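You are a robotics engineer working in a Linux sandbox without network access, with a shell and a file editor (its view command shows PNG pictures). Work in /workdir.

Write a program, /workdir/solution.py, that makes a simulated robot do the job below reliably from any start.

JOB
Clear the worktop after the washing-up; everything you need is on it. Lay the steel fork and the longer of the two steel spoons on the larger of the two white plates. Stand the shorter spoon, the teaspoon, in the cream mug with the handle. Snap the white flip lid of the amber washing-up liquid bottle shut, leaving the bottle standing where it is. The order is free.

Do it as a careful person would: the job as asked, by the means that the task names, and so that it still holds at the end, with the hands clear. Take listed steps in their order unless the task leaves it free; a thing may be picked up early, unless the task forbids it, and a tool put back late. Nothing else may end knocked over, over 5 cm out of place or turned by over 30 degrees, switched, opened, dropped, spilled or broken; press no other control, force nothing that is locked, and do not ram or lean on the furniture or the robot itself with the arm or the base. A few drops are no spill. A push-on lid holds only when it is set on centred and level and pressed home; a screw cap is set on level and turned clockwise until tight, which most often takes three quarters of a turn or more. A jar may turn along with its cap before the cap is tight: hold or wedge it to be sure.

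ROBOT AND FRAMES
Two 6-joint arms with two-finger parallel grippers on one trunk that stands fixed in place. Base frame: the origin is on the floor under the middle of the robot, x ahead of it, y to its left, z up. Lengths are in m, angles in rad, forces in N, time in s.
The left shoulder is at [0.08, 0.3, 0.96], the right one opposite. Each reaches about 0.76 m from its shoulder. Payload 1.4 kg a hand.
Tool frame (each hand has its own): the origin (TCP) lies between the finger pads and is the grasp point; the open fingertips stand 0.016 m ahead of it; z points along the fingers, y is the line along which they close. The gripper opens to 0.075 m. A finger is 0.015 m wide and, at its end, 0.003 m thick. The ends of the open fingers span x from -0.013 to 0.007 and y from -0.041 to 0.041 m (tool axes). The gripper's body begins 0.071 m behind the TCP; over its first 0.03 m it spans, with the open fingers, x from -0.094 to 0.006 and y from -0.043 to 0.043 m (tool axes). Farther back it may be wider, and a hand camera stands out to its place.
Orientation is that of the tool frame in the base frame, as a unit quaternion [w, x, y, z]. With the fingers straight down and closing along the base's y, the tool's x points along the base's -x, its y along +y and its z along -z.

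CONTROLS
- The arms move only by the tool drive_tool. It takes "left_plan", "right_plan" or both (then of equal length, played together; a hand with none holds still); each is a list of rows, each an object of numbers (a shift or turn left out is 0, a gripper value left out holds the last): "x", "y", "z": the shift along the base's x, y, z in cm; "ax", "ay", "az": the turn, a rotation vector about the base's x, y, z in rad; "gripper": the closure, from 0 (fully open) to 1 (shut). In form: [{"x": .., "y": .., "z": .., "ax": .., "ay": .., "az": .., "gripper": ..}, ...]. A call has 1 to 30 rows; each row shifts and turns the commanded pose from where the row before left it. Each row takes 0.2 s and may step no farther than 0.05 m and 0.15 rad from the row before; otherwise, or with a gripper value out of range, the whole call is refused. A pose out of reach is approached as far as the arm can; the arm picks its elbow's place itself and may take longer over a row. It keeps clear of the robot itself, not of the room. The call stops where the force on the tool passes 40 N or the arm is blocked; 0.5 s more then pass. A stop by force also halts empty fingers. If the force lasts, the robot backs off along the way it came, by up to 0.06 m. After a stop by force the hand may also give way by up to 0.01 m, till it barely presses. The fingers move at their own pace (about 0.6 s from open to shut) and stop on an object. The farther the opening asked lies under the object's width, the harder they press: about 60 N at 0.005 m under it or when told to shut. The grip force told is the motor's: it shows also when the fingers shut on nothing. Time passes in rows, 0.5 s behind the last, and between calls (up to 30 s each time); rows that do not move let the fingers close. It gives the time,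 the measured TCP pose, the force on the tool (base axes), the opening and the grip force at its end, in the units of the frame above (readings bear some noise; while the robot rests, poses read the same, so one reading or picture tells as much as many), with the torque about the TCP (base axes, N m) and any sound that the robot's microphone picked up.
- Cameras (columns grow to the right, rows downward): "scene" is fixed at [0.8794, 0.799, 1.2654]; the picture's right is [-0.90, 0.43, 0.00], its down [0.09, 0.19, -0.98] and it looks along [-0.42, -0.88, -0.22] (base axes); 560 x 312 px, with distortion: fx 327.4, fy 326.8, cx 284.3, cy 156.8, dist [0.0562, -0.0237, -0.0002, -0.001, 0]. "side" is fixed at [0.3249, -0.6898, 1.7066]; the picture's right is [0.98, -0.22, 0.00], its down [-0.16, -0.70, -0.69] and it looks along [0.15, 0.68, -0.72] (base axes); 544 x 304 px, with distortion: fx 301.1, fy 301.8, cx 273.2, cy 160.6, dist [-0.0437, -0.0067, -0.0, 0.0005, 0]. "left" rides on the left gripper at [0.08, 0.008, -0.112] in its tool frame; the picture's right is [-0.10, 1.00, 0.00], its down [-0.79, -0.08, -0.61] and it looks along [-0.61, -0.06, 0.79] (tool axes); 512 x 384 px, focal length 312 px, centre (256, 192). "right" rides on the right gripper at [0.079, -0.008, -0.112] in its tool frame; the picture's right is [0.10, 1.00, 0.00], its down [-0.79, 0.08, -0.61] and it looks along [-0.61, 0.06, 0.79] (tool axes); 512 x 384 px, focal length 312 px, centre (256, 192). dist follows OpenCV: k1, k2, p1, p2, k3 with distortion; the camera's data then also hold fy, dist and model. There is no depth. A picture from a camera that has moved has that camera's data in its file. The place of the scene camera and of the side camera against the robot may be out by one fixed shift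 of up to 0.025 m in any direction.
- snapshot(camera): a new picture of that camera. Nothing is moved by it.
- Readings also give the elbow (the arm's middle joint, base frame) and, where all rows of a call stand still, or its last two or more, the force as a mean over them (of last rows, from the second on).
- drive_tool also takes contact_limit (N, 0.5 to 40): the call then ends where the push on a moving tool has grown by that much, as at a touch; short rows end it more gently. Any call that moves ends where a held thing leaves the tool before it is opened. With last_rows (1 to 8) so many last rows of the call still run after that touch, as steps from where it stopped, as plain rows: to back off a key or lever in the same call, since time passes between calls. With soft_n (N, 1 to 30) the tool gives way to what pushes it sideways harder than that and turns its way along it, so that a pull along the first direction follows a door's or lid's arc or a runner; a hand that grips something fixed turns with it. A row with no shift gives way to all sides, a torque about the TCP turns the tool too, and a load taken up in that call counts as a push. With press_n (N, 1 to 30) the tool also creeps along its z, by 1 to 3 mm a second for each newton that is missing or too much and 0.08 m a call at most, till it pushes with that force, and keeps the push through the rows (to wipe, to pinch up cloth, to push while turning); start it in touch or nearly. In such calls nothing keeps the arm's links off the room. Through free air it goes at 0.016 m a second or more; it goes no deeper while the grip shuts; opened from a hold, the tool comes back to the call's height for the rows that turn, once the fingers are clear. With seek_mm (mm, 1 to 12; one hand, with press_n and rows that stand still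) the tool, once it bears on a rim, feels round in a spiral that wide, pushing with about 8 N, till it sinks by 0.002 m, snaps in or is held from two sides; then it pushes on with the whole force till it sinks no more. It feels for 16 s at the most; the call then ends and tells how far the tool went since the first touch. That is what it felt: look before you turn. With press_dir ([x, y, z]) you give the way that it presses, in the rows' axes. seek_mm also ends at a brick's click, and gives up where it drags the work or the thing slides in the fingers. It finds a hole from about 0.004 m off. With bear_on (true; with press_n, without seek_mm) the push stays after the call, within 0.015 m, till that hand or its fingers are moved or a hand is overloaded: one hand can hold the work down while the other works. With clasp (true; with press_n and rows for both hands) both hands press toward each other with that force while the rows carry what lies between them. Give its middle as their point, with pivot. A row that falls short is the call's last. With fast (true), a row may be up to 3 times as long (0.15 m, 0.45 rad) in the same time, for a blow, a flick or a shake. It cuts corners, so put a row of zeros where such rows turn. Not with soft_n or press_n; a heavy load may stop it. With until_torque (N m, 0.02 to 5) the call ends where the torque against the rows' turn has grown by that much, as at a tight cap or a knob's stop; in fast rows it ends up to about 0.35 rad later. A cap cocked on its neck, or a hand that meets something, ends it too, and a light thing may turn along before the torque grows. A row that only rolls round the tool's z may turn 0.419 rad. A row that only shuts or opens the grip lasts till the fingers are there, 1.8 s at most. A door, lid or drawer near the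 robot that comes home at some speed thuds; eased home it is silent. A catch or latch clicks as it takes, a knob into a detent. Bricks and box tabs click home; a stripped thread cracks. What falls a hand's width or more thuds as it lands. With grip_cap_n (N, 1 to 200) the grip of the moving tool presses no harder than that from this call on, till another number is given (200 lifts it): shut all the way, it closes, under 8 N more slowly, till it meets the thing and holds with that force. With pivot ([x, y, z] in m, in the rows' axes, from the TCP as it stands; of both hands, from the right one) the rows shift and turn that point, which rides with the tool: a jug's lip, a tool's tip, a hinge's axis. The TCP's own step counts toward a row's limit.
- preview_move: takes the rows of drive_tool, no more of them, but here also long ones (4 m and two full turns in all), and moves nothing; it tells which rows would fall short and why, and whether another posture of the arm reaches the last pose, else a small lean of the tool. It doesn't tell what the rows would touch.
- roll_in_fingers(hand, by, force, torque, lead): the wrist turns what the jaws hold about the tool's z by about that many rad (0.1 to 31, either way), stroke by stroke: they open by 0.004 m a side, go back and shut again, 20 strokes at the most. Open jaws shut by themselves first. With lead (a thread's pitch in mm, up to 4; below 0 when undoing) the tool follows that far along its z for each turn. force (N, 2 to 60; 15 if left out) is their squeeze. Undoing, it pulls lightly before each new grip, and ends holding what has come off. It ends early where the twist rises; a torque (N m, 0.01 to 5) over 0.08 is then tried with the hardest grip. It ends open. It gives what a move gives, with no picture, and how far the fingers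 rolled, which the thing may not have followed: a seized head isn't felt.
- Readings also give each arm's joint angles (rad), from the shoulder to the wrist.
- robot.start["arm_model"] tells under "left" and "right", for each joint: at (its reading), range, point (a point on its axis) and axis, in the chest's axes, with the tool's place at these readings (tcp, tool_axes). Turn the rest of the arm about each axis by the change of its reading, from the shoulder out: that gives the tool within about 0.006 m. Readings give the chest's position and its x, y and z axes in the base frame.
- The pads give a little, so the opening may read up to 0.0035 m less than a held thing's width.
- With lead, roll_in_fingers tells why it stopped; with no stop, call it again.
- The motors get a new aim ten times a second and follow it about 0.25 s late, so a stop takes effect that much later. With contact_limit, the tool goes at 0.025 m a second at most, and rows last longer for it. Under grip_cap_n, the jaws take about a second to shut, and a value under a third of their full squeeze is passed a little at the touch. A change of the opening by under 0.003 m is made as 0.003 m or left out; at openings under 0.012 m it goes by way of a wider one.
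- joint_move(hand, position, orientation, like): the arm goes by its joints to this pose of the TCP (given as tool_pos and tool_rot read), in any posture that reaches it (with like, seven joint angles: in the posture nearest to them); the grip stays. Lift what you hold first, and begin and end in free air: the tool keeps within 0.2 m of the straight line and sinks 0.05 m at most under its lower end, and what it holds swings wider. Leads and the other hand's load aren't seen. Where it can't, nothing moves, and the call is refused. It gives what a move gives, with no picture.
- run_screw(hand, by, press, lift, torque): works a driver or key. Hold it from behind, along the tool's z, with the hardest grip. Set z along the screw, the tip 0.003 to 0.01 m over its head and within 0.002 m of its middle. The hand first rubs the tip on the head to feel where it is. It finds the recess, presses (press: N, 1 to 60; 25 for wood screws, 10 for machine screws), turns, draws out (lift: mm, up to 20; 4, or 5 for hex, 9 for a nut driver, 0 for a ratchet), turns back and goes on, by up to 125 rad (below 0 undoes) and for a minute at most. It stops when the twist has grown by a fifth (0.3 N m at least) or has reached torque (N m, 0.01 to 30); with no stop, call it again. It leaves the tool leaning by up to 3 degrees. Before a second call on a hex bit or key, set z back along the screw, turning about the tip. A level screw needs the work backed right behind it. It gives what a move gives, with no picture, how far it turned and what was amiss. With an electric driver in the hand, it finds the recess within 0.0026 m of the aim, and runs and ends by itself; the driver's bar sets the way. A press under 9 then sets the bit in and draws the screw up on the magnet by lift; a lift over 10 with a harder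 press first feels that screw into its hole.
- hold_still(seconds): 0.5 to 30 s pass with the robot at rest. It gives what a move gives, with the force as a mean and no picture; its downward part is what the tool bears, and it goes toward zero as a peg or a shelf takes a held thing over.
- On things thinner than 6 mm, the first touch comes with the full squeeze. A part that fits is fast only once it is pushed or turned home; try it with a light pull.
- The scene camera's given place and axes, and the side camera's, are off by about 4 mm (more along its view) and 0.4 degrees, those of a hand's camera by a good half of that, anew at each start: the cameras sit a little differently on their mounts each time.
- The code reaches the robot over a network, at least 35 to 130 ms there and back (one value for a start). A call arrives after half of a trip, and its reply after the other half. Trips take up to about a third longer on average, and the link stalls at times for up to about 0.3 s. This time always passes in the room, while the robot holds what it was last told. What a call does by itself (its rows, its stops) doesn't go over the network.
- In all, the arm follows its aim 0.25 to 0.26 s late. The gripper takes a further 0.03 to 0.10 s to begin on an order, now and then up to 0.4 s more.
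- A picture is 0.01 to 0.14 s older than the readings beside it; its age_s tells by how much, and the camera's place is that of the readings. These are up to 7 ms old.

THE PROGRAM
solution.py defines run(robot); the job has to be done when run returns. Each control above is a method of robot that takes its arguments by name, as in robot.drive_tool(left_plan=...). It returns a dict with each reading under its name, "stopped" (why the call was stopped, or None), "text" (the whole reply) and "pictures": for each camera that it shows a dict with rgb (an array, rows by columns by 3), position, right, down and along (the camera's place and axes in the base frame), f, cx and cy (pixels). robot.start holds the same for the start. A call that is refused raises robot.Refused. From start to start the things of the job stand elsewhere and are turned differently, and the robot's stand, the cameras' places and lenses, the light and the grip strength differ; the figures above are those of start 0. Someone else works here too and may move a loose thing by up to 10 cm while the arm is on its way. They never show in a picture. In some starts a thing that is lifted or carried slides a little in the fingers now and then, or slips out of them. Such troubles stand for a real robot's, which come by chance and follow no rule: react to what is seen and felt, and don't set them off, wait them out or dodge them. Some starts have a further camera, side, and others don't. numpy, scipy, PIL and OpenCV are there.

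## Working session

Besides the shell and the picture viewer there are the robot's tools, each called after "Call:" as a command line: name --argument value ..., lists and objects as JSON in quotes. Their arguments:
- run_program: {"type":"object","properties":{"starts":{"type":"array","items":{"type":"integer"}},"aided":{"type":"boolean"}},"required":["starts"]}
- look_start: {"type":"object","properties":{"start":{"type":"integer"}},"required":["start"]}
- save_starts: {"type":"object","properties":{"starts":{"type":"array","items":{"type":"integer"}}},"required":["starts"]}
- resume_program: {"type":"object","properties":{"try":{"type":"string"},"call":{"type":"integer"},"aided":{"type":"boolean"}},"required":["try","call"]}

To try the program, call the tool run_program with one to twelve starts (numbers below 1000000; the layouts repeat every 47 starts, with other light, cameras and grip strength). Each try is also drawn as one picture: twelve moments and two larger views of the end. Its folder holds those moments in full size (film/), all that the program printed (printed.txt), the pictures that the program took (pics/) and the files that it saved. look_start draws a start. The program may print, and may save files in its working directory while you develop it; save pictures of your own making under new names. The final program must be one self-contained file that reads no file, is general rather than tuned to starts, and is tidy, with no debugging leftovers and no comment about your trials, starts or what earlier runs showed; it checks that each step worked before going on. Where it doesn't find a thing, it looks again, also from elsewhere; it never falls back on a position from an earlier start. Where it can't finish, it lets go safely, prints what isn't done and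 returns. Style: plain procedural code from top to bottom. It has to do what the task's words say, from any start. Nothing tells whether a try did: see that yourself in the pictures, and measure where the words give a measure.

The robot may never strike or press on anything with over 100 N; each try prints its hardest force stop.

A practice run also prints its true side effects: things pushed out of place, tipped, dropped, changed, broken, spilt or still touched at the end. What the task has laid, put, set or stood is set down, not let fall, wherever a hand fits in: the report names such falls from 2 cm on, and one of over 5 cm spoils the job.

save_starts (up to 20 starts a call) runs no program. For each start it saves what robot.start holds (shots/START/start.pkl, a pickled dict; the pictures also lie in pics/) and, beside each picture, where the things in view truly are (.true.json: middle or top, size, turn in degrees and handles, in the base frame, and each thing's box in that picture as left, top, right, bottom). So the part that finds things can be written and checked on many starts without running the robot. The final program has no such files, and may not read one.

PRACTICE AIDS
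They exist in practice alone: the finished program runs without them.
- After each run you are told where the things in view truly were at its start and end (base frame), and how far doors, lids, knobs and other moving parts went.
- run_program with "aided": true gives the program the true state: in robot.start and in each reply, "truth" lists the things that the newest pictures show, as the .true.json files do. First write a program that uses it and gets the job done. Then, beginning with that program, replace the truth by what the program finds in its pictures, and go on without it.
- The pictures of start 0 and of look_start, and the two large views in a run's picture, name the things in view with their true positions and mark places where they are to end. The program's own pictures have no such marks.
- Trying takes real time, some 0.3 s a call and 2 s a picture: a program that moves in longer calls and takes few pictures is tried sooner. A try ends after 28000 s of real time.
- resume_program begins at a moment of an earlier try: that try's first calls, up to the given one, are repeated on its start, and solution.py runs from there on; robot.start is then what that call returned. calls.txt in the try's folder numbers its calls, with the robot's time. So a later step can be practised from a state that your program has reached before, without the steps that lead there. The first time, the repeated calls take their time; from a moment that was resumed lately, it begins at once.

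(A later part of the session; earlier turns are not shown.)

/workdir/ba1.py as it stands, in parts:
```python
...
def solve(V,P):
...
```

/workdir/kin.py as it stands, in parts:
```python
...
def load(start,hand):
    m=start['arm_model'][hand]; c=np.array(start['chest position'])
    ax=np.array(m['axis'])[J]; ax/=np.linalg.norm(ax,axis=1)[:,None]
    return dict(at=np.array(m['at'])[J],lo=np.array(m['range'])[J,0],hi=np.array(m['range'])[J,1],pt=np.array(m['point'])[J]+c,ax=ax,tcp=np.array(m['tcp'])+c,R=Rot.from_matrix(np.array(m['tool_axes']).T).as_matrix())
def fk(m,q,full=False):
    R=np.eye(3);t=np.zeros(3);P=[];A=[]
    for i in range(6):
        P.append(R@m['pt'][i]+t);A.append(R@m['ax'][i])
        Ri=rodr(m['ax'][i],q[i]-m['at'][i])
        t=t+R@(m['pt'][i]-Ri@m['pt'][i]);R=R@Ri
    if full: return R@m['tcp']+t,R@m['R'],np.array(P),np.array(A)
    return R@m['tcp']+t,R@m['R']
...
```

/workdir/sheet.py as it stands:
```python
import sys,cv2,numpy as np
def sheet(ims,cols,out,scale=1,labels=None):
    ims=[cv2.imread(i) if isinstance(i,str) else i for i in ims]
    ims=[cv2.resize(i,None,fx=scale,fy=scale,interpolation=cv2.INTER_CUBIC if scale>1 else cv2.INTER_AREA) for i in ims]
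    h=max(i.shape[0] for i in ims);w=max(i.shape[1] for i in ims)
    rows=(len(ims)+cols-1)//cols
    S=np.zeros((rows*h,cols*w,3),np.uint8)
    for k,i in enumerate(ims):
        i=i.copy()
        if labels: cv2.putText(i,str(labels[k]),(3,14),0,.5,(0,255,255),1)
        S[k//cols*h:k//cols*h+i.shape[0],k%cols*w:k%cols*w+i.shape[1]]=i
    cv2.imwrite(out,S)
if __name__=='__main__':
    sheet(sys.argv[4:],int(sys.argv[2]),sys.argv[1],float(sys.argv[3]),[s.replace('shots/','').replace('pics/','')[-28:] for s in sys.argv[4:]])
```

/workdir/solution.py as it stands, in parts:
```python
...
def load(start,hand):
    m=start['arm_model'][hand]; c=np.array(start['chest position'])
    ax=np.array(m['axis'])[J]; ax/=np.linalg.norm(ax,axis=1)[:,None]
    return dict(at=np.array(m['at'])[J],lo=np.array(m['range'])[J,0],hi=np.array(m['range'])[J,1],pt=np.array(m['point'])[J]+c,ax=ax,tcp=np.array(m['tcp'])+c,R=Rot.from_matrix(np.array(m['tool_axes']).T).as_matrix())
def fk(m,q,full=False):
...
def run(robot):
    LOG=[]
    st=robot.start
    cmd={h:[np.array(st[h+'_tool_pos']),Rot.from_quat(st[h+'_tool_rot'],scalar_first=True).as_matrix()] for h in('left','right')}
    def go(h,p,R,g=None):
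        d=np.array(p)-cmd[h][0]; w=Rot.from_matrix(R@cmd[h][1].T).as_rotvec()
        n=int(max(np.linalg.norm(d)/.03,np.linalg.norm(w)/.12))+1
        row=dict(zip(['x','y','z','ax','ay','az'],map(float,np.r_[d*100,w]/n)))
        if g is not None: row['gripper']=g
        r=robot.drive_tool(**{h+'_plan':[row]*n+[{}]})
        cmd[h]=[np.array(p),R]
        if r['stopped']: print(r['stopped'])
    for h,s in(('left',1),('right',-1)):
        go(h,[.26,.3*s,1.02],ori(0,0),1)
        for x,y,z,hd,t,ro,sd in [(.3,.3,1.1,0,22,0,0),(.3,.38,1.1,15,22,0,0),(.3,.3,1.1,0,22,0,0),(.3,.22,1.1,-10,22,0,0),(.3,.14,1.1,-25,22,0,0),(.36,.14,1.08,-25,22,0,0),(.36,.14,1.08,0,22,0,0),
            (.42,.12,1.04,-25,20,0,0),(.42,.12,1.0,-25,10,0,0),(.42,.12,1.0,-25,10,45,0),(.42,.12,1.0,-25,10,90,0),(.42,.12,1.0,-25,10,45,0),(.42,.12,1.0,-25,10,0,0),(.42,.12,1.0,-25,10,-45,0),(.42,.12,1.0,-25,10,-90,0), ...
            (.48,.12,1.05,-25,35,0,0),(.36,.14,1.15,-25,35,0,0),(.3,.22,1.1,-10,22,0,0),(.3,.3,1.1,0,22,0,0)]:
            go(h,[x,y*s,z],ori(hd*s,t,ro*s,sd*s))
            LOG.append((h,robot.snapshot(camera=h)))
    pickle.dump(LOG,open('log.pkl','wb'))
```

View /workdir/v/a.png

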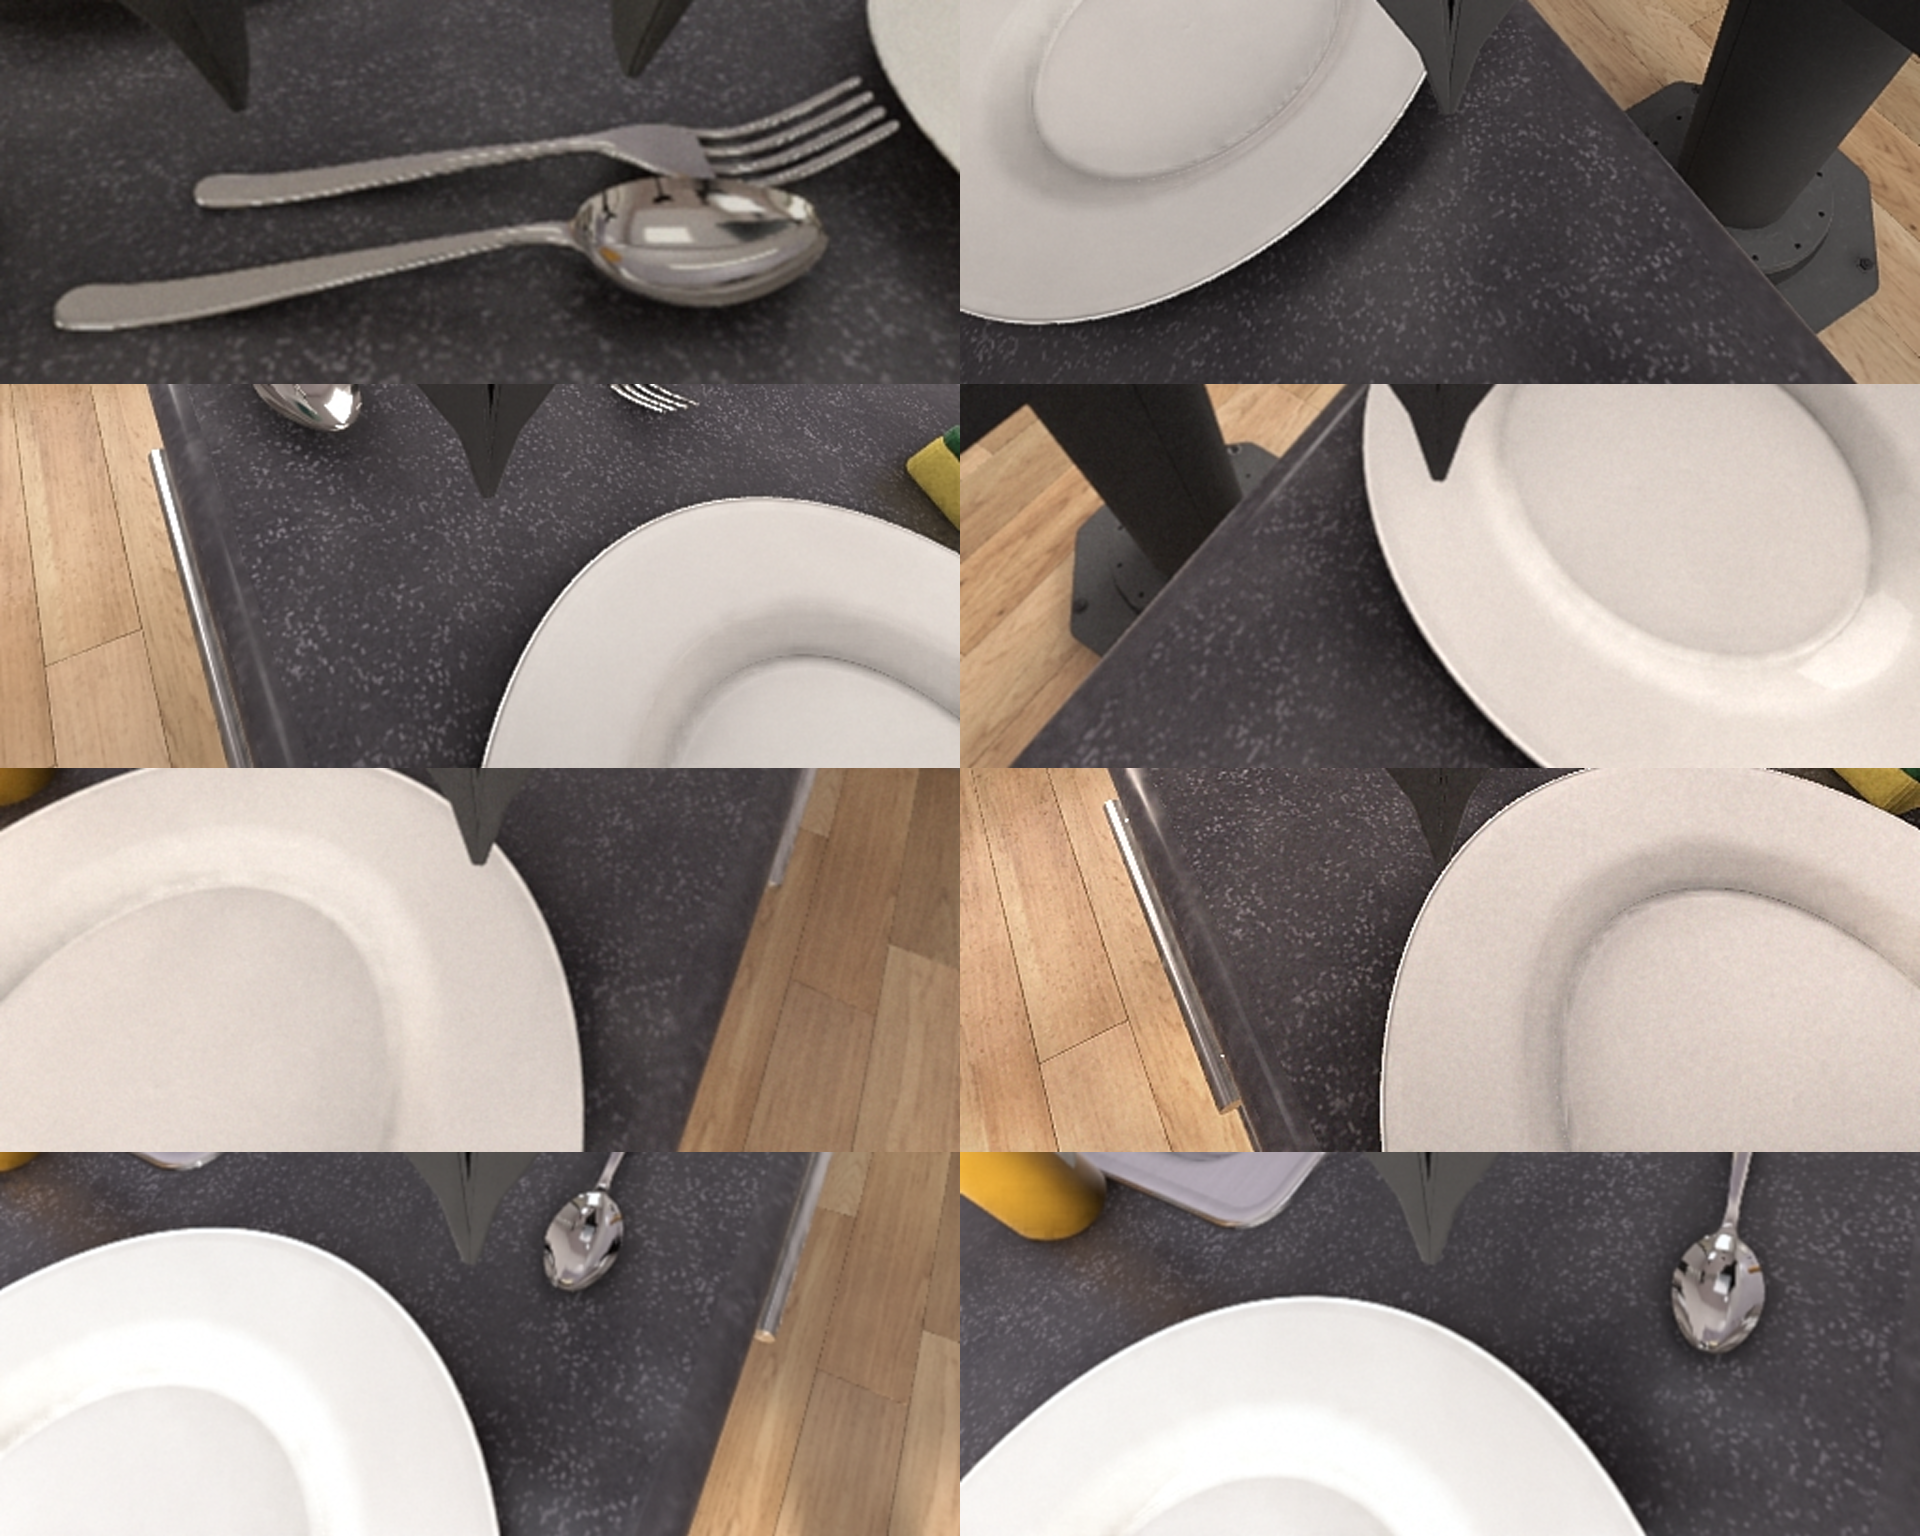

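```bash
cd /workdir; cat > ov3.py <<'E'
import pickle,cv2,numpy as np
from kin import *
from sheet import sheet
def pj(p,X):
    R=np.array([p['right'],p['down'],p['along']]);c=(X-p['position'])@R.T
    K=np.array([[p['f'],0,p['cx']],[0,p['fy'],p['cy']],[0,0,1]])
    return cv2.projectPoints(c,np.zeros(3),np.zeros(3),K,p['dist'])[0][:,0],c[:,2]
ims=[]
for s,c in((14,'scene'),(4,'scene'),(7,'scene')):
    st=pickle.load(open(f'shots/{s}/start.pkl','rb'));p=st['pictures'][c]
    m=load(st,'right');t,R,P,A=fk(m,m['at'],True);w=.0375
    T=[(-.044,0,-.125,.034),(-.044,0,-.166,.04),(.085,0,-.118,.022),(.04,0,-.115,.012)]
    for k in(-1,1): T+=[(-.004,k*(w+.002),.004,.011),(-.014,k*(w+.003),-.022,.018),(-.012,k*(w+.004),-.052,.021),(-.046,k*(w+.002),-.052,.021),(-.015,k*.026,-.086,.024),(-.044,k*.026,-.086,.024),(-.073,k*.026,-.086,.024)]
    T=np.array(T);X=list(t+T[:,:3]@R.T);r=list(T[:,3])
    W=t+R@[-.044,0,-.166];f=(P[4]-W);f/=np.linalg.norm(f)
    X+=[W+f*.065,P[3],(P[3]+W)/2+f*.04];r+=[.042,.045,.035]
    for a in np.linspace(0,1,6)[:-1]: X.append(P[2]+(P[3]-P[2])*a);r.append(.04)
    u,z=pj(p,np.array(X));k=4
    im=cv2.resize((255*(p['rgb'][...,::-1]/255.)**.55).astype(np.uint8),None,fx=k,fy=k,interpolation=cv2.INTER_CUBIC);im2=im.copy()
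    for a,b,c in zip(u,z,r): cv2.circle(im2,tuple((a*k).astype(int)),int(k*p['f']*c/b),(0,0,255))
    x,y=(u[0]*k).astype(int);x=max(x,330);y=min(max(y,330),im.shape[0]-300)
    ims+=[im[y-330:y+300,x-330:x+250],im2[y-330:y+300,x-330:x+250]]
sheet(ims[::2]+ims[1::2],3,'v/a.png',.9)
E
python3 ov3.py
```

```text
(no output)
```

View /workdir/v/a.png

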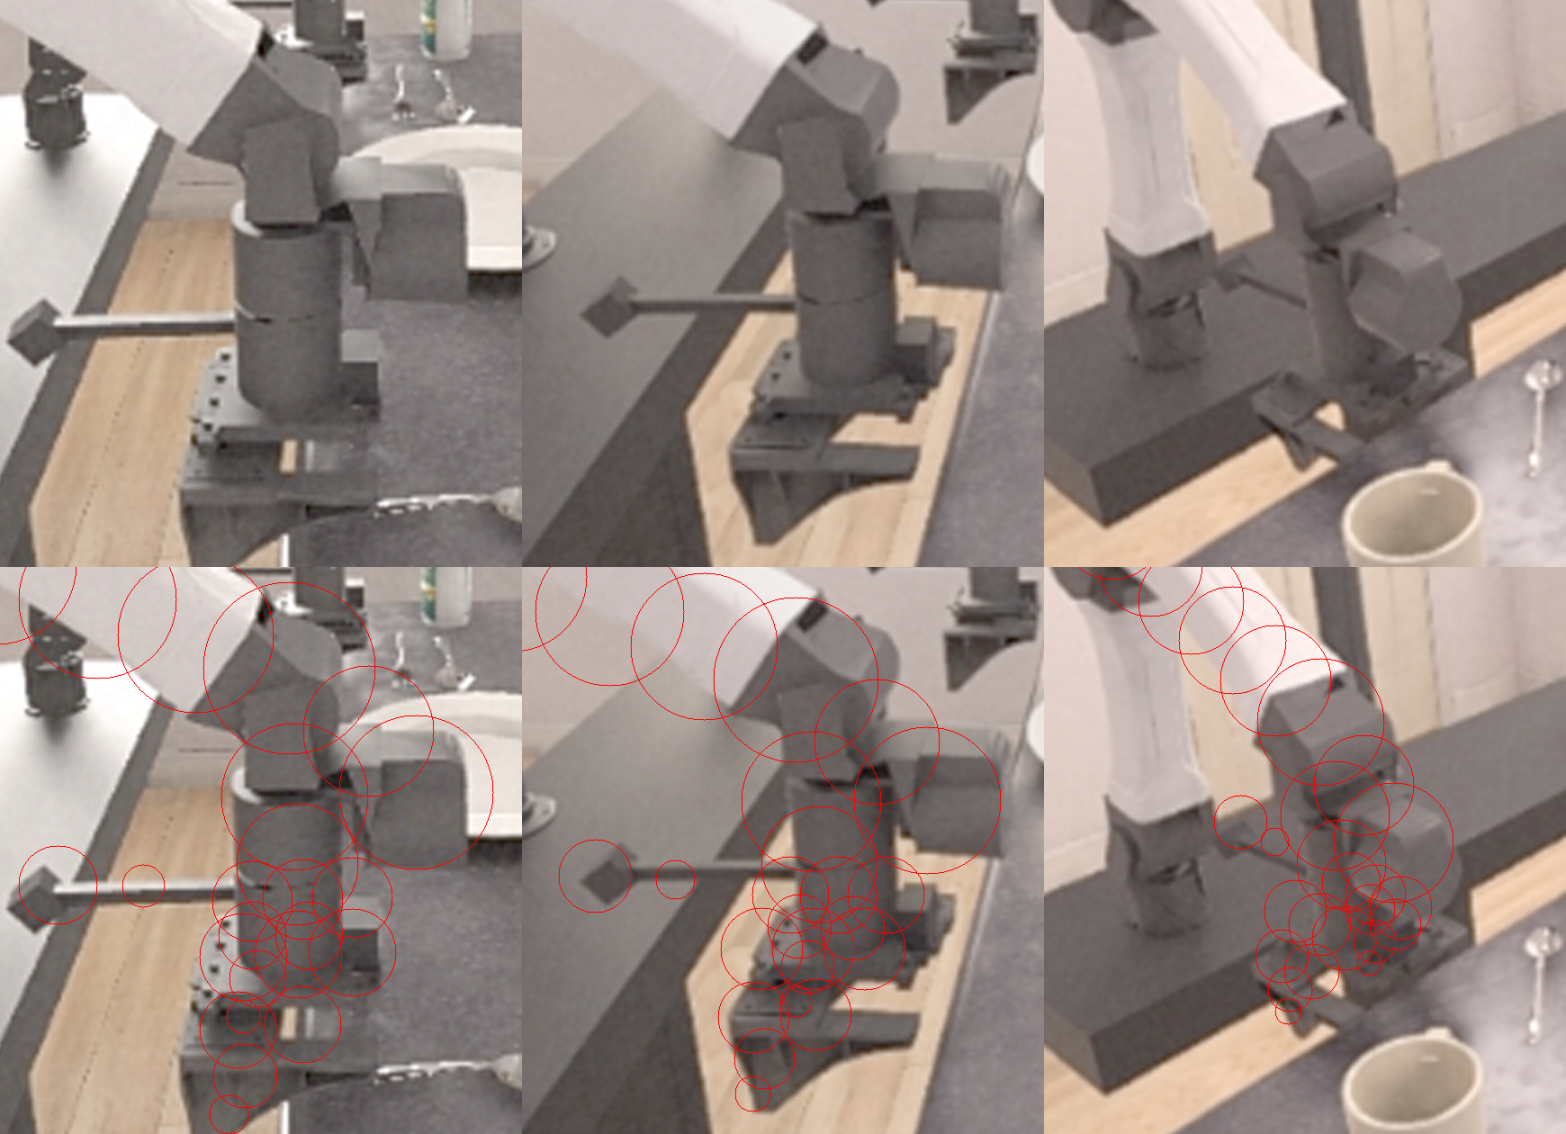

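```bash
cd /workdir; mkdir -p src; cat > src/p1_arm.py <<'E'
"""Clear the worktop: fork and spoon onto the dinner plate, teaspoon into the mug, flip lid shut.

The arms' readings are some degrees off, so every hand-camera picture is tied to the earlier ones
by the speckle of the worktop, and all poses are corrected by what those ties tell.
"""
import cv2
import numpy as np
from scipy import ndimage
from scipy.optimize import least_squares
from scipy.spatial.transform import Rotation

HANDS = ("left", "right")
SIDE = {"left": 1.0, "right": -1.0}
JOINTS = [0, 1, 3, 4, 5, 6]
UP = np.array([0.0, 0.0, 1.0])
TOP = 0.9
FULL_WIDTH = 0.075
FINGERTIP = np.array([0.0, 0.0, 0.016])


# ---------------------------------------------------------------- geometry

def turn(vector):
    """Rotation matrices from rotation vectors."""
    vector = np.asarray(vector, float)
    return Rotation.from_rotvec(vector.reshape(-1, 3)).as_matrix().reshape(vector.shape + (3,))


def turn_vector(matrix):
    return Rotation.from_matrix(matrix).as_rotvec()


def apply(matrix, vector):
    return np.einsum("...ij,...j->...i", matrix, vector)


def norm(vector):
    return np.linalg.norm(vector, axis=-1)


def level(angle):
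    """Level unit vectors with the given headings."""
    return np.stack([np.cos(angle), np.sin(angle), np.zeros_like(angle)], -1)


def heading(vector):
    return np.arctan2(vector[..., 1], vector[..., 0])


def wrap(angle):
    return (angle + np.pi) % (2 * np.pi) - np.pi


def cross_matrix(vector):
    return np.cross(np.eye(3), vector[..., None, :])


def combinations(*choices):
    return [grid.ravel() for grid in np.meshgrid(*choices, indexing="ij")]


def tool_axes(ahead, tilt, bank=0.0):
    """Tool orientation with the camera behind, the fingers tilted ahead and banked to the left."""
    ahead, tilt, bank = np.broadcast_arrays(ahead, tilt, bank)
    return (turn(ahead[..., None] * UP) @ turn(bank[..., None] * [1.0, 0, 0])
            @ turn(tilt[..., None] * [0, -1.0, 0]) @ np.diag([-1.0, 1.0, -1.0]))


# ---------------------------------------------------------------- the arms

def read_pose(readings, hand):
    w, x, y, z = readings[hand + "_tool_rot"]
    return np.array(readings[hand + "_tool_pos"]), Rotation.from_quat([x, y, z, w]).as_matrix()


def picture_axes(picture):
    axes = np.column_stack([picture["right"], picture["down"], picture["along"]])
    return Rotation.from_matrix(axes).as_matrix()


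def forward(arm, joints):
    """Tool place and axes, and a point and the axis of each joint, at the given joint readings."""
    axes, shift, points, pins = np.eye(3), np.zeros(joints.shape[:-1] + (3,)), [], []
    for k, (point, pin) in enumerate(zip(arm["points"], arm["pins"])):
        points.append(axes @ point + shift)
        axes = axes @ turn((joints[..., k, None] - arm["at"][k]) * pin)
        pins.append(axes @ pin)
        shift = points[-1] - axes @ point
    return axes @ arm["tcp"] + shift, axes @ arm["axes"], np.stack(points, -2), np.stack(pins, -2)


def link_angles(arm, place, axes):
    """Closed-form angles between the links for a tool pose."""
    upper, fore, short = arm["lengths"]
    wrist = place + axes @ arm["wrist"]
    swing = heading(wrist - arm["points"][0])
    out, fingers = level(swing), axes[..., 2]
    pitch = np.arctan2(-fingers[..., 2], (fingers * out).sum(-1))
    yaw = np.arcsin(np.clip((fingers * level(swing + np.pi / 2)).sum(-1), -1, 1))
    normal = np.sin(pitch)[..., None] * out + np.cos(pitch)[..., None] * UP
    roll = np.arctan2((axes[..., 1] * normal).sum(-1), -(axes[..., 0] * normal).sum(-1))
    reach = ((wrist - arm["points"][0]) * out).sum(-1) - arm["offset"] - short * np.cos(pitch)
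    rise = wrist[..., 2] - arm["points"][1, 2] + short * np.sin(pitch)
    bend = np.arccos(np.clip((reach**2 + rise**2 - upper**2 - fore**2) / (2 * upper * fore), -1, 1))
    lift = np.arctan2(-rise, reach) - np.arctan2(fore * np.sin(bend), upper + fore * np.cos(bend))
    return np.stack([swing, lift, bend, pitch - lift - bend, yaw, roll], -1)


def describe_arm(start, hand):
    model, chest = start["arm_model"][hand], np.array(start["chest position"])
    points, pins = np.array(model["point"])[JOINTS] + chest, np.array(model["axis"])[JOINTS]
    arm = {"at": np.array(model["at"])[JOINTS], "range": np.array(model["range"])[JOINTS],
           "points": points, "pins": pins / norm(pins)[:, None], "tcp": model["tcp"] + chest,
           "axes": Rotation.from_matrix(np.transpose(model["tool_axes"])).as_matrix()}
    wrist = points[5] + pins[5] * ((points[4] - points[5]) @ pins[5])
    arm["wrist"] = (wrist - arm["tcp"]) @ arm["axes"]
    arm["lengths"] = norm(np.array([points[2], points[3], wrist]) - points[1:4])
    arm["offset"] = norm((points[1] - points[0])[:2])
    arm["angles"] = link_angles(arm, arm["tcp"], arm["axes"])
    nudged = link_angles(arm, *forward(arm, arm["at"] + 0.05 * np.eye(6))[:2])
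    arm["signs"] = np.sign(np.diag(nudged - arm["angles"]))
    place, axes = read_pose(start, hand)
    picture = start["pictures"][hand]
    arm["camera"] = (picture["position"] - place) @ axes
    arm["camera_axes"] = axes.T @ picture_axes(picture)
    return arm


def inverse(arm, place, axes):
    """Joint readings for a read tool pose, and the angle left to the nearest limit."""
    angles = link_angles(arm, place, axes)
    joints = arm["at"] + arm["signs"] * (angles - arm["angles"])
    slack = np.minimum(joints - arm["range"][:, 0], arm["range"][:, 1] - joints).min(-1)
    return joints, np.minimum(slack, 0.5 * (angles[..., 2] - 0.05))


def error_modes(arm, joints):
    """Shift and turn of the tool by one standard deviation of each fault that an arm may have:
    joint offsets, joints sagging under weight, a shifted or turned tool and a shifted base."""
    place, axes, points, pins = forward(arm, joints)
    moves = np.concatenate([np.cross(pins, place[..., None, :] - points), pins], -1)
    moves = np.swapaxes(moves, -1, -2)
    hand = place + axes @ (0.85 * arm["wrist"])
    lever = np.cross(pins, hand[..., None, :] - points)[..., None, :, 2]
    none = np.zeros_like(axes)
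    return np.concatenate([moves * np.radians([1.2, 0.5, 0.8, 2.0, 1.8, 2.2]), 0.03 * moves * lever,
                           np.concatenate([0.004 * axes, none], -2),
                           np.concatenate([none, 0.005 * axes], -2),
                           np.concatenate([none + 0.001 * np.eye(3), none], -2)], -1)


def local_error(joints, others):
    """Covariance of the part of the error that only similar postures share."""
    likeness = np.exp(-0.5 * (norm(joints[..., None, :] - others) / 0.6) ** 2)
    return likeness[..., None] * np.repeat([0.0008, 0.003], 3) ** 2


def pose_error(job, hand, joints):
    """Expected shift and turn from the read tool pose to the true one."""
    arm = job["arms"][hand]
    if "faults" not in arm:
        return np.zeros_like(joints)
    local = (local_error(joints, arm["postures"]) * arm["weights"]).sum(-2)
    return error_modes(arm, joints) @ arm["faults"] + local


def true_pose(job, hand, joints):
    place, axes = forward(job["arms"][hand], joints)[:2]
    error = pose_error(job, hand, joints)
    return place + error[..., :3], turn(error[..., 3:]) @ axes


def joints_for(job, hand, place, axes):
    """Joint readings that bring the tool truly to a pose, and their slack."""
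    arm = job["arms"][hand]
    joints, slack = inverse(arm, place, axes)
    for _ in range(2):
        error = pose_error(job, hand, joints)
        joints, slack = inverse(arm, place - error[..., :3], turn(-error[..., 3:]) @ axes)
    return joints, slack


def joints_now(job, hand):
    return inverse(job["arms"][hand], *read_pose(job["now"], hand))[0]


def pose_now(job, hand):
    return true_pose(job, hand, joints_now(job, hand))


def drive(job, hand, rows, **limits):
    """Play rows for one hand; tell whether they ran to their end."""
    for first in range(0, len(rows), 30):
        job["now"] = job["robot"].drive_tool(**{hand + "_plan": rows[first:first + 30]}, **limits)
        if job["now"]["stopped"]:
            return False
    return True


def follow(job, hand, path, step=0.03, **limits):
    """Drive along a dense path of joint readings, in even rows of at most the given step."""
    arm = job["arms"][hand]
    places, axes = forward(arm, path)[:2]
    turns = norm(turn_vector(axes[1:] @ np.swapaxes(axes[:-1], 1, 2)))
    effort = np.r_[0, np.cumsum(np.maximum(norm(np.diff(places, axis=0)), turns / 4) + 1e-9)]
    marks = np.linspace(0, effort[-1], int(effort[-1] / step) + 2)
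    places, axes = forward(arm, np.column_stack([np.interp(marks, effort, j) for j in path.T]))[:2]
    steps = np.hstack([100 * np.diff(places, axis=0),
                       turn_vector(axes[1:] @ np.swapaxes(axes[:-1], 1, 2))])
    rows = [dict(zip(("x", "y", "z", "ax", "ay", "az"), row)) for row in steps.tolist()]
    return drive(job, hand, rows, **limits)


def line(job, hand, joints, place, axes):
    """Path of joint readings along the straight way from a posture to a true pose."""
    here, facing = true_pose(job, hand, joints)
    share = np.linspace(0, 1, 21)[1:, None]
    path, slack = joints_for(job, hand, here + share * (place - here),
                             turn(share * turn_vector(axes @ facing.T)) @ facing)
    return np.vstack([joints, path]), slack.min()


def move_straight(job, hand, place, axes, step=0.02, **limits):
    return follow(job, hand, line(job, hand, joints_now(job, hand), place, axes)[0], step, **limits)


def shift(job, hand, offset, step=0.01, **limits):
    """Shift the commanded pose without turning it."""
    count = int(norm(offset) / step) + 1
    return drive(job, hand, [dict(zip("xyz", (100 * offset / count).tolist()))] * count, **limits)


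def settle(job, hand, place, within=0.0015):
    """Make up for what the soft joints have left of the way to a true place."""
    for _ in range(3):
        rest = place - pose_now(job, hand)[0]
        if norm(rest) < within or norm(rest) > 0.03:
            break
        shift(job, hand, rest)


def set_width(job, hand, width, **limits):
    drive(job, hand, [{"gripper": 1 - width / FULL_WIDTH}, {}], **limits)
    return job["now"][hand + "_width"]

E
cat > src/p2_views.py <<'E'

# ---------------------------------------------------------------- pictures and their true poses

MAP_CORNER = np.array([0.26, -0.8])
MAP_SIZE = (0.6, 1.6)
PATCH = 20
FINGER_CORNERS = np.array([[0.007, -0.001, 0.018], [0.007, 0.004, 0.018], [-0.013, 0.0, 0.018],
                           [0.01, 0.022, -0.045], [0.01, 0.024, -0.07], [0.01, -0.001, -0.07],
                           [-0.09, -0.001, -0.04]])


def project(view, points):
    seen = (points - view["place"].astype(points.dtype)) @ view["axes"].astype(points.dtype)
    return view["centre"] + view["f"] * seen[..., :2] / np.maximum(seen[..., 2:], 1e-3)


def rays(view, pixels):
    flat = (np.asarray(pixels, float) - view["centre"]) / view["f"]
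    return np.concatenate([flat, np.ones_like(flat[..., :1])], -1) @ view["axes"].T


def onto_level(view, pixels, height):
    ways = rays(view, pixels)
    return view["place"] + ways * (height - view["place"][2]) / ways[..., 2:]


def sample(image, pixels):
    """Bilinear values of an image at any array of pixels, zero outside it."""
    flat = np.asarray(pixels, np.float32).reshape(-1, 2)
    padded = np.concatenate([flat, np.zeros((-len(flat) % 1024, 2), np.float32)])
    values = cv2.remap(image, padded.reshape(-1, 1024, 2), None, cv2.INTER_LINEAR)
    return values.reshape(len(padded), -1)[:len(flat)].reshape(pixels.shape[:-1] + image.shape[2:])


def map_points(height, cell):
    """A level grid of points over the worktop."""
    cells = np.indices([round(size / cell) for size in MAP_SIZE]).transpose(1, 2, 0)
    flat = MAP_CORNER + cell * cells
    return np.dstack([flat, np.full(flat.shape[:2], height)]).astype(np.float32)


def free_of_fingers(arm, view, width):
    """Mask of the pixels that the hand's own fingers leave free."""
    mask = np.full(view["rgb"].shape[:2], 255, np.uint8)
    mounted = dict(view, place=arm["camera"], axes=arm["camera_axes"])
    for side in (-1, 1):
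        corners = project(mounted, (FINGER_CORNERS + [0, width / 2, 0]) * [1, side, 1])
        cv2.fillConvexPoly(mask, cv2.convexHull(corners.astype(np.int32)), 0)
    mask[290:] = 0
    return cv2.erode(mask, np.ones((11, 11), np.uint8))


def speckle(view):
    """The worktop's fine texture as seen from above, in millimetre cells; zero where unseen."""
    points = map_points(TOP, 0.001)
    pixels = project(view, points)
    shade = sample(view["shade"], pixels)
    coarseness = ((points - view["place"]) ** 2).sum(-1) / (view["place"][2] - TOP) / view["f"]
    bare = (sample(view["free"], pixels) == 255) & (coarseness < 0.003)
    if bare.any():
        bare &= cv2.GaussianBlur(shade, (0, 0), 2) < np.percentile(shade[bare], 20) + 0.55
    bare = cv2.erode(bare.astype(np.uint8), np.ones((15, 15), np.uint8))
    grain = cv2.GaussianBlur(shade, (0, 0), 0.8) - cv2.GaussianBlur(shade, (0, 0), 3)
    view["speckle"] = (np.clip(800 * grain, -120, 120) * bare).astype(np.int8)
    view["patches"] = cv2.blur(255 * bare, (2 * PATCH, 2 * PATCH))[::25, ::25] > 180


def match_speckle(new, old, reach):
    """Pixels of two views that show the same spots of the worktop."""
    cells, wide = [], PATCH + reach
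    for i, j in 25 * np.argwhere(new["patches"] & old["patches"]):
        area = old["speckle"][max(i - wide, 0):i + wide + 1, max(j - wide, 0):j + wide + 1]
        if area.shape != (2 * wide + 1,) * 2:
            continue
        area = area.astype(np.float32)
        patch = new["speckle"][i - PATCH:i + PATCH + 1, j - PATCH:j + PATCH + 1].astype(np.float32)
        fit = cv2.matchTemplate(area, patch, cv2.TM_CCORR)
        fit /= np.linalg.norm(patch) * np.linalg.norm(area[reach:-reach, reach:-reach]) + 1
        u, v = np.unravel_index(fit.argmax(), fit.shape)
        if not (0 < u < 2 * reach and 0 < v < 2 * reach):
            continue
        peak, before, after = fit[u, v], fit[[u - 1, u], [v, v - 1]], fit[[u + 1, u], [v, v + 1]]
        fit[max(u - 4, 0):u + 5, max(v - 4, 0):v + 5] = 0
        if peak > max(0.3, 1.5 * fit.max()):
            fine = 0.5 * (before - after) / (before + after - 2 * peak - 1e-9)
            cells.append([[i, j], [i + u - reach + fine[0], j + v - reach + fine[1]]])
    spots = np.insert(MAP_CORNER + 0.001 * np.reshape(cells, (-1, 2, 2)), 2, TOP, axis=2)
    return project(new, spots[:, 0]), project(old, spots[:, 1])


def place_camera(job, view):
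    arm = job["arms"][view["hand"]]
    axes = turn(view["error"][3:]) @ view["read"][1]
    view["tool"] = view["read"][0] + view["error"][:3]
    view["place"], view["axes"] = view["tool"] + axes @ arm["camera"], axes @ arm["camera_axes"]


def tie_equations(first, second, pixels, others):
    """Misfit of matched pixels, in standard deviations, and its slope by both views' errors."""
    spots = onto_level(first, pixels, TOP)
    ways, seen = spots - first["place"], (spots - second["place"]) @ second["axes"]
    lens = np.dstack([np.tile(np.eye(2), (len(seen), 1, 1)), -seen[:, :2] / seen[:, 2:]])
    lens = second["f"] / seen[:, 2, None, None] * lens @ second["axes"].T
    along = lens @ (np.eye(3) - (ways / ways[:, 2:])[:, :, None] * UP)
    slope = np.dstack([along, -along @ cross_matrix(spots - first["tool"]),
                       -lens, lens @ cross_matrix(spots - second["tool"])])
    noise = 0.35 * np.hypot(1, norm(ways) / norm(seen))[:, None]
    return (project(second, spots) - others) / noise, slope / noise[:, :, None]


def error_prior(job):
    """Inverse covariance of the errors of all views."""
    views = job["views"]
    modes, joints = (np.array([view[key] for view in views]) for key in ("modes", "joints"))
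    same_arm = np.array([[a["hand"] == b["hand"] for b in views] for a in views])
    shared = np.einsum("aik,bjk->abij", modes, modes)
    shared += local_error(joints, joints)[..., None] * np.eye(6)
    cover = (shared * same_arm[..., None, None]).transpose(0, 2, 1, 3).reshape(6 * len(views), -1)
    return np.linalg.inv(cover + np.diag(np.tile(np.repeat([0.0005, 0.002], 3) ** 2, len(views))))


def adjust(job):
    """Fit the errors of all views to their ties, and each arm's faults to those errors."""
    views, prior = job["views"], error_prior(job)
    errors = np.concatenate([view["error"] for view in views])
    for tolerance in (30, 10, 4, 2):
        normal, pull = prior.copy(), prior @ errors
        for a, b, pixels, others in job["ties"]:
            misfit, slope = tie_equations(views[a], views[b], pixels, others)
            weighted = (slope / (1 + (norm(misfit) / tolerance) ** 2)[:, None, None]).reshape(-1, 12)
            both = np.r_[6 * a:6 * a + 6, 6 * b:6 * b + 6]
            normal[np.ix_(both, both)] += weighted.T @ slope.reshape(-1, 12)
            pull[both] += weighted.T @ misfit.ravel()
        errors = errors - np.linalg.solve(normal, pull)
        for view, error in zip(views, errors.reshape(-1, 6)):
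            view["error"] = error
            place_camera(job, view)
    weights = (prior @ errors).reshape(-1, 6)
    for hand, arm in job["arms"].items():
        own = [k for k, view in enumerate(views) if view["hand"] == hand]
        if own:
            arm["postures"], arm["weights"] = np.array([views[k]["joints"] for k in own]), weights[own]
            arm["faults"] = sum(weights[k] @ views[k]["modes"] for k in own)


def look(job, hand):
    """Take a picture with a hand's camera and work out from where it was truly taken."""
    picture, arm = job["robot"].snapshot(camera=hand)["pictures"][hand], job["arms"][hand]
    axes = picture_axes(picture) @ arm["camera_axes"].T
    read = (picture["position"] - axes @ arm["camera"], axes)
    joints, rgb = inverse(arm, *read)[0], np.ascontiguousarray(picture["rgb"], np.uint8)
    view = {"hand": hand, "rgb": rgb, "read": read, "joints": joints, "f": float(picture["f"]),
            "centre": np.float32([picture["cx"] - 0.5, picture["cy"] - 0.5]),
            "shade": np.log(cv2.cvtColor(rgb, cv2.COLOR_RGB2GRAY).astype(np.float32) + 10),
            "modes": error_modes(arm, joints), "error": pose_error(job, hand, joints)}
    view["free"] = free_of_fingers(arm, view, job["now"][hand + "_width"])
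    place_camera(job, view)
    speckle(view)
    views, tied = job["views"], 0
    overlaps = [(view["patches"] & old["patches"]).sum() for old in views]
    for k in np.argsort(overlaps)[::-1][:8]:
        pixels, others = match_speckle(view, views[k], 28)
        if len(pixels) >= 4 and tied < 4:
            job["ties"].append((len(views), k, pixels, others))
            tied += 1
    views.append(view)
    adjust(job)
    speckle(view)
    view["mapped"] = {key: view[key] for key in ("place", "axes", "centre", "f")}
    return view

E
sed -i 's/return project(new, spots\[:, 0\]), project(old, spots\[:, 1\])/return project(new, spots[:, 0]), project(old["mapped"], spots[:, 1])/' src/p2_views.py
cat > src/dev.py <<'E'

import pickle as _pk, time as _tm, traceback as _tb
class _Rec:
    def __init__(s, r): s.r=r; s.start=r.start; s.Refused=r.Refused; s.log=[('start',{},dict(r.start))]; s.truth={}; s._t(r.start)
    def _t(s,o):
        for t in o.get('truth',[]):
            if 'centre' in t: s.truth[t['name']]=t
    def __getattr__(s, n):
        def f(**k):
            o=getattr(s.r,n)(**k); s.log.append((n,k,o)); s._t(o); return o
        return f
_run=run
def run(robot):
    r=_Rec(robot)
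    try: _run(r)
    finally: _pk.dump(r.log,open('log.pkl','wb'))
E
cat > src/x_survey.py <<'E'

def new_job(robot):
    return {"robot": robot, "now": robot.start, "views": [], "ties": [],
            "arms": {hand: describe_arm(robot.start, hand) for hand in HANDS}}

def station(job, hand, swing, reach, height, tilt, twist=0.0):
    ahead = SIDE[hand] * np.radians(swing)
    place = job["arms"][hand]["points"][0] * [1, 1, 0] + reach * level(ahead) + (TOP + height) * UP
    return place, tool_axes(ahead, np.radians(tilt)) @ turn(-SIDE[hand] * np.radians(twist) * UP)

SURVEY = [(22, .24, .195, 22, 0), (4, .24, .195, 22, 0), (-14, .24, .195, 22, 0), (-34, .27, .195, 22, 0),
          (-34, .29, .225, 33, 25), (-10, .25, .225, 33, 0), (18, .26, .225, 33, -20)]
def run(robot):
    job = new_job(robot)
    for hand in HANDS:
        swing = SIDE[hand] * np.degrees(heading(pose_now(job, hand)[0] - job["arms"][hand]["points"][0]))
        move_straight(job, hand, *station(job, hand, swing, .2, .13, 10), step=.03)
        follow(job, hand, np.linspace(joints_now(job, hand), inverse(job['arms'][hand], *station(job, hand, 35, .2, .15, 20))[0], 20))
    for hand in HANDS:
        set_width(job, hand, 0)
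        for s in SURVEY:
            q,slack=inverse(job['arms'][hand], *station(job, hand, *s))
            assert slack>0,s
            follow(job, hand, np.linspace(joints_now(job, hand), q, 20))
            v=look(job, hand)
        follow(job, hand, np.linspace(joints_now(job, hand), inverse(job['arms'][hand], *station(job, hand, 35, .2, .15, 20))[0], 20))
    print(len(job['ties']), job['now']['time_s'])
E
cat src/p1_arm.py src/p2_views.py src/x_survey.py src/dev.py > solution.py
python3 - <<'E'
from solution import *
import pickle
class R: start=pickle.load(open('shots/9/start.pkl','rb'))
job=new_job(R)
for h in HANDS:
    a=job['arms'][h];print(a['lengths'],a['wrist'],a['signs'],a['camera'])
    for s in SURVEY+[(35,.2,.15,20),(0,.2,.13,10)]:
        p,X=station(job,h,*s);q,sl=inverse(a,p,X);f=forward(a,q)
        print(p.round(2),q.round(2),round(sl,2),(f[0]-p).round(4),turn_vector(f[1]@X.T).round(3)) if h=='left' else 0
E
```

```text
[0.26395994 0.25227735 0.07400519] [-4.39924052e-02 -1.80360755e-05 -1.66370862e-01] [-1.  1.  1.  1.  1. -1.] [ 0.07959035  0.00762567 -0.11112752]
[0.28 0.39 1.1 ] [-0.38 -0.2   1.54  1.42  1.57  0.  ] 0.11 [-0. -0.  0.] [0. 0. 0.]
[0.3  0.32 1.1 ] [-0.07 -0.2   1.54  1.42  1.57  0.  ] 0.11 [-0.  0.  0.] [0. 0. 0.]
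[0.29 0.24 1.1 ] [ 0.24 -0.2   1.54  1.42  1.57  0.  ] 0.11 [-0.  0.  0.] [0. 0. 0.]
[0.28 0.15 1.1 ] [ 0.59 -0.1   1.45  1.4   1.57  0.  ] 0.13 [-0.  0.  0.] [ 0. -0.  0.]
[0.3  0.14 1.12] [ 0.51 -0.17  1.45  1.29  1.53  0.37] 0.25 [-0.  0.  0.] [ 0. -0.  0.]
[0.31 0.26 1.12] [ 0.17 -0.29  1.52  1.33  1.57  0.  ] 0.2 [-0.  0.  0.] [0. 0. 0.]
[0.31 0.38 1.12] [-0.24 -0.26  1.51  1.32  1.61 -0.29] 0.22 [-0.  0.  0.] [0. 0. 0.]
[0.22 0.41 1.05] [-0.61 -0.38  1.84  1.33  1.57  0.  ] 0.21 [ 0. -0. -0.] [0. 0. 0.]
[0.26 0.3  1.03] [-0.   -0.24  1.82  1.39  1.57  0.  ] 0.15 [-0. -0. -0.] [0. 0. 0.]
[0.26396685 0.2522677  0.07403623] [-4.40622761e-02  8.71168019e-05 -1.66253961e-01] [ 1.  1.  1.  1. -1.  1.] [ 0.07924316 -0.00779871 -0.11097456]
```

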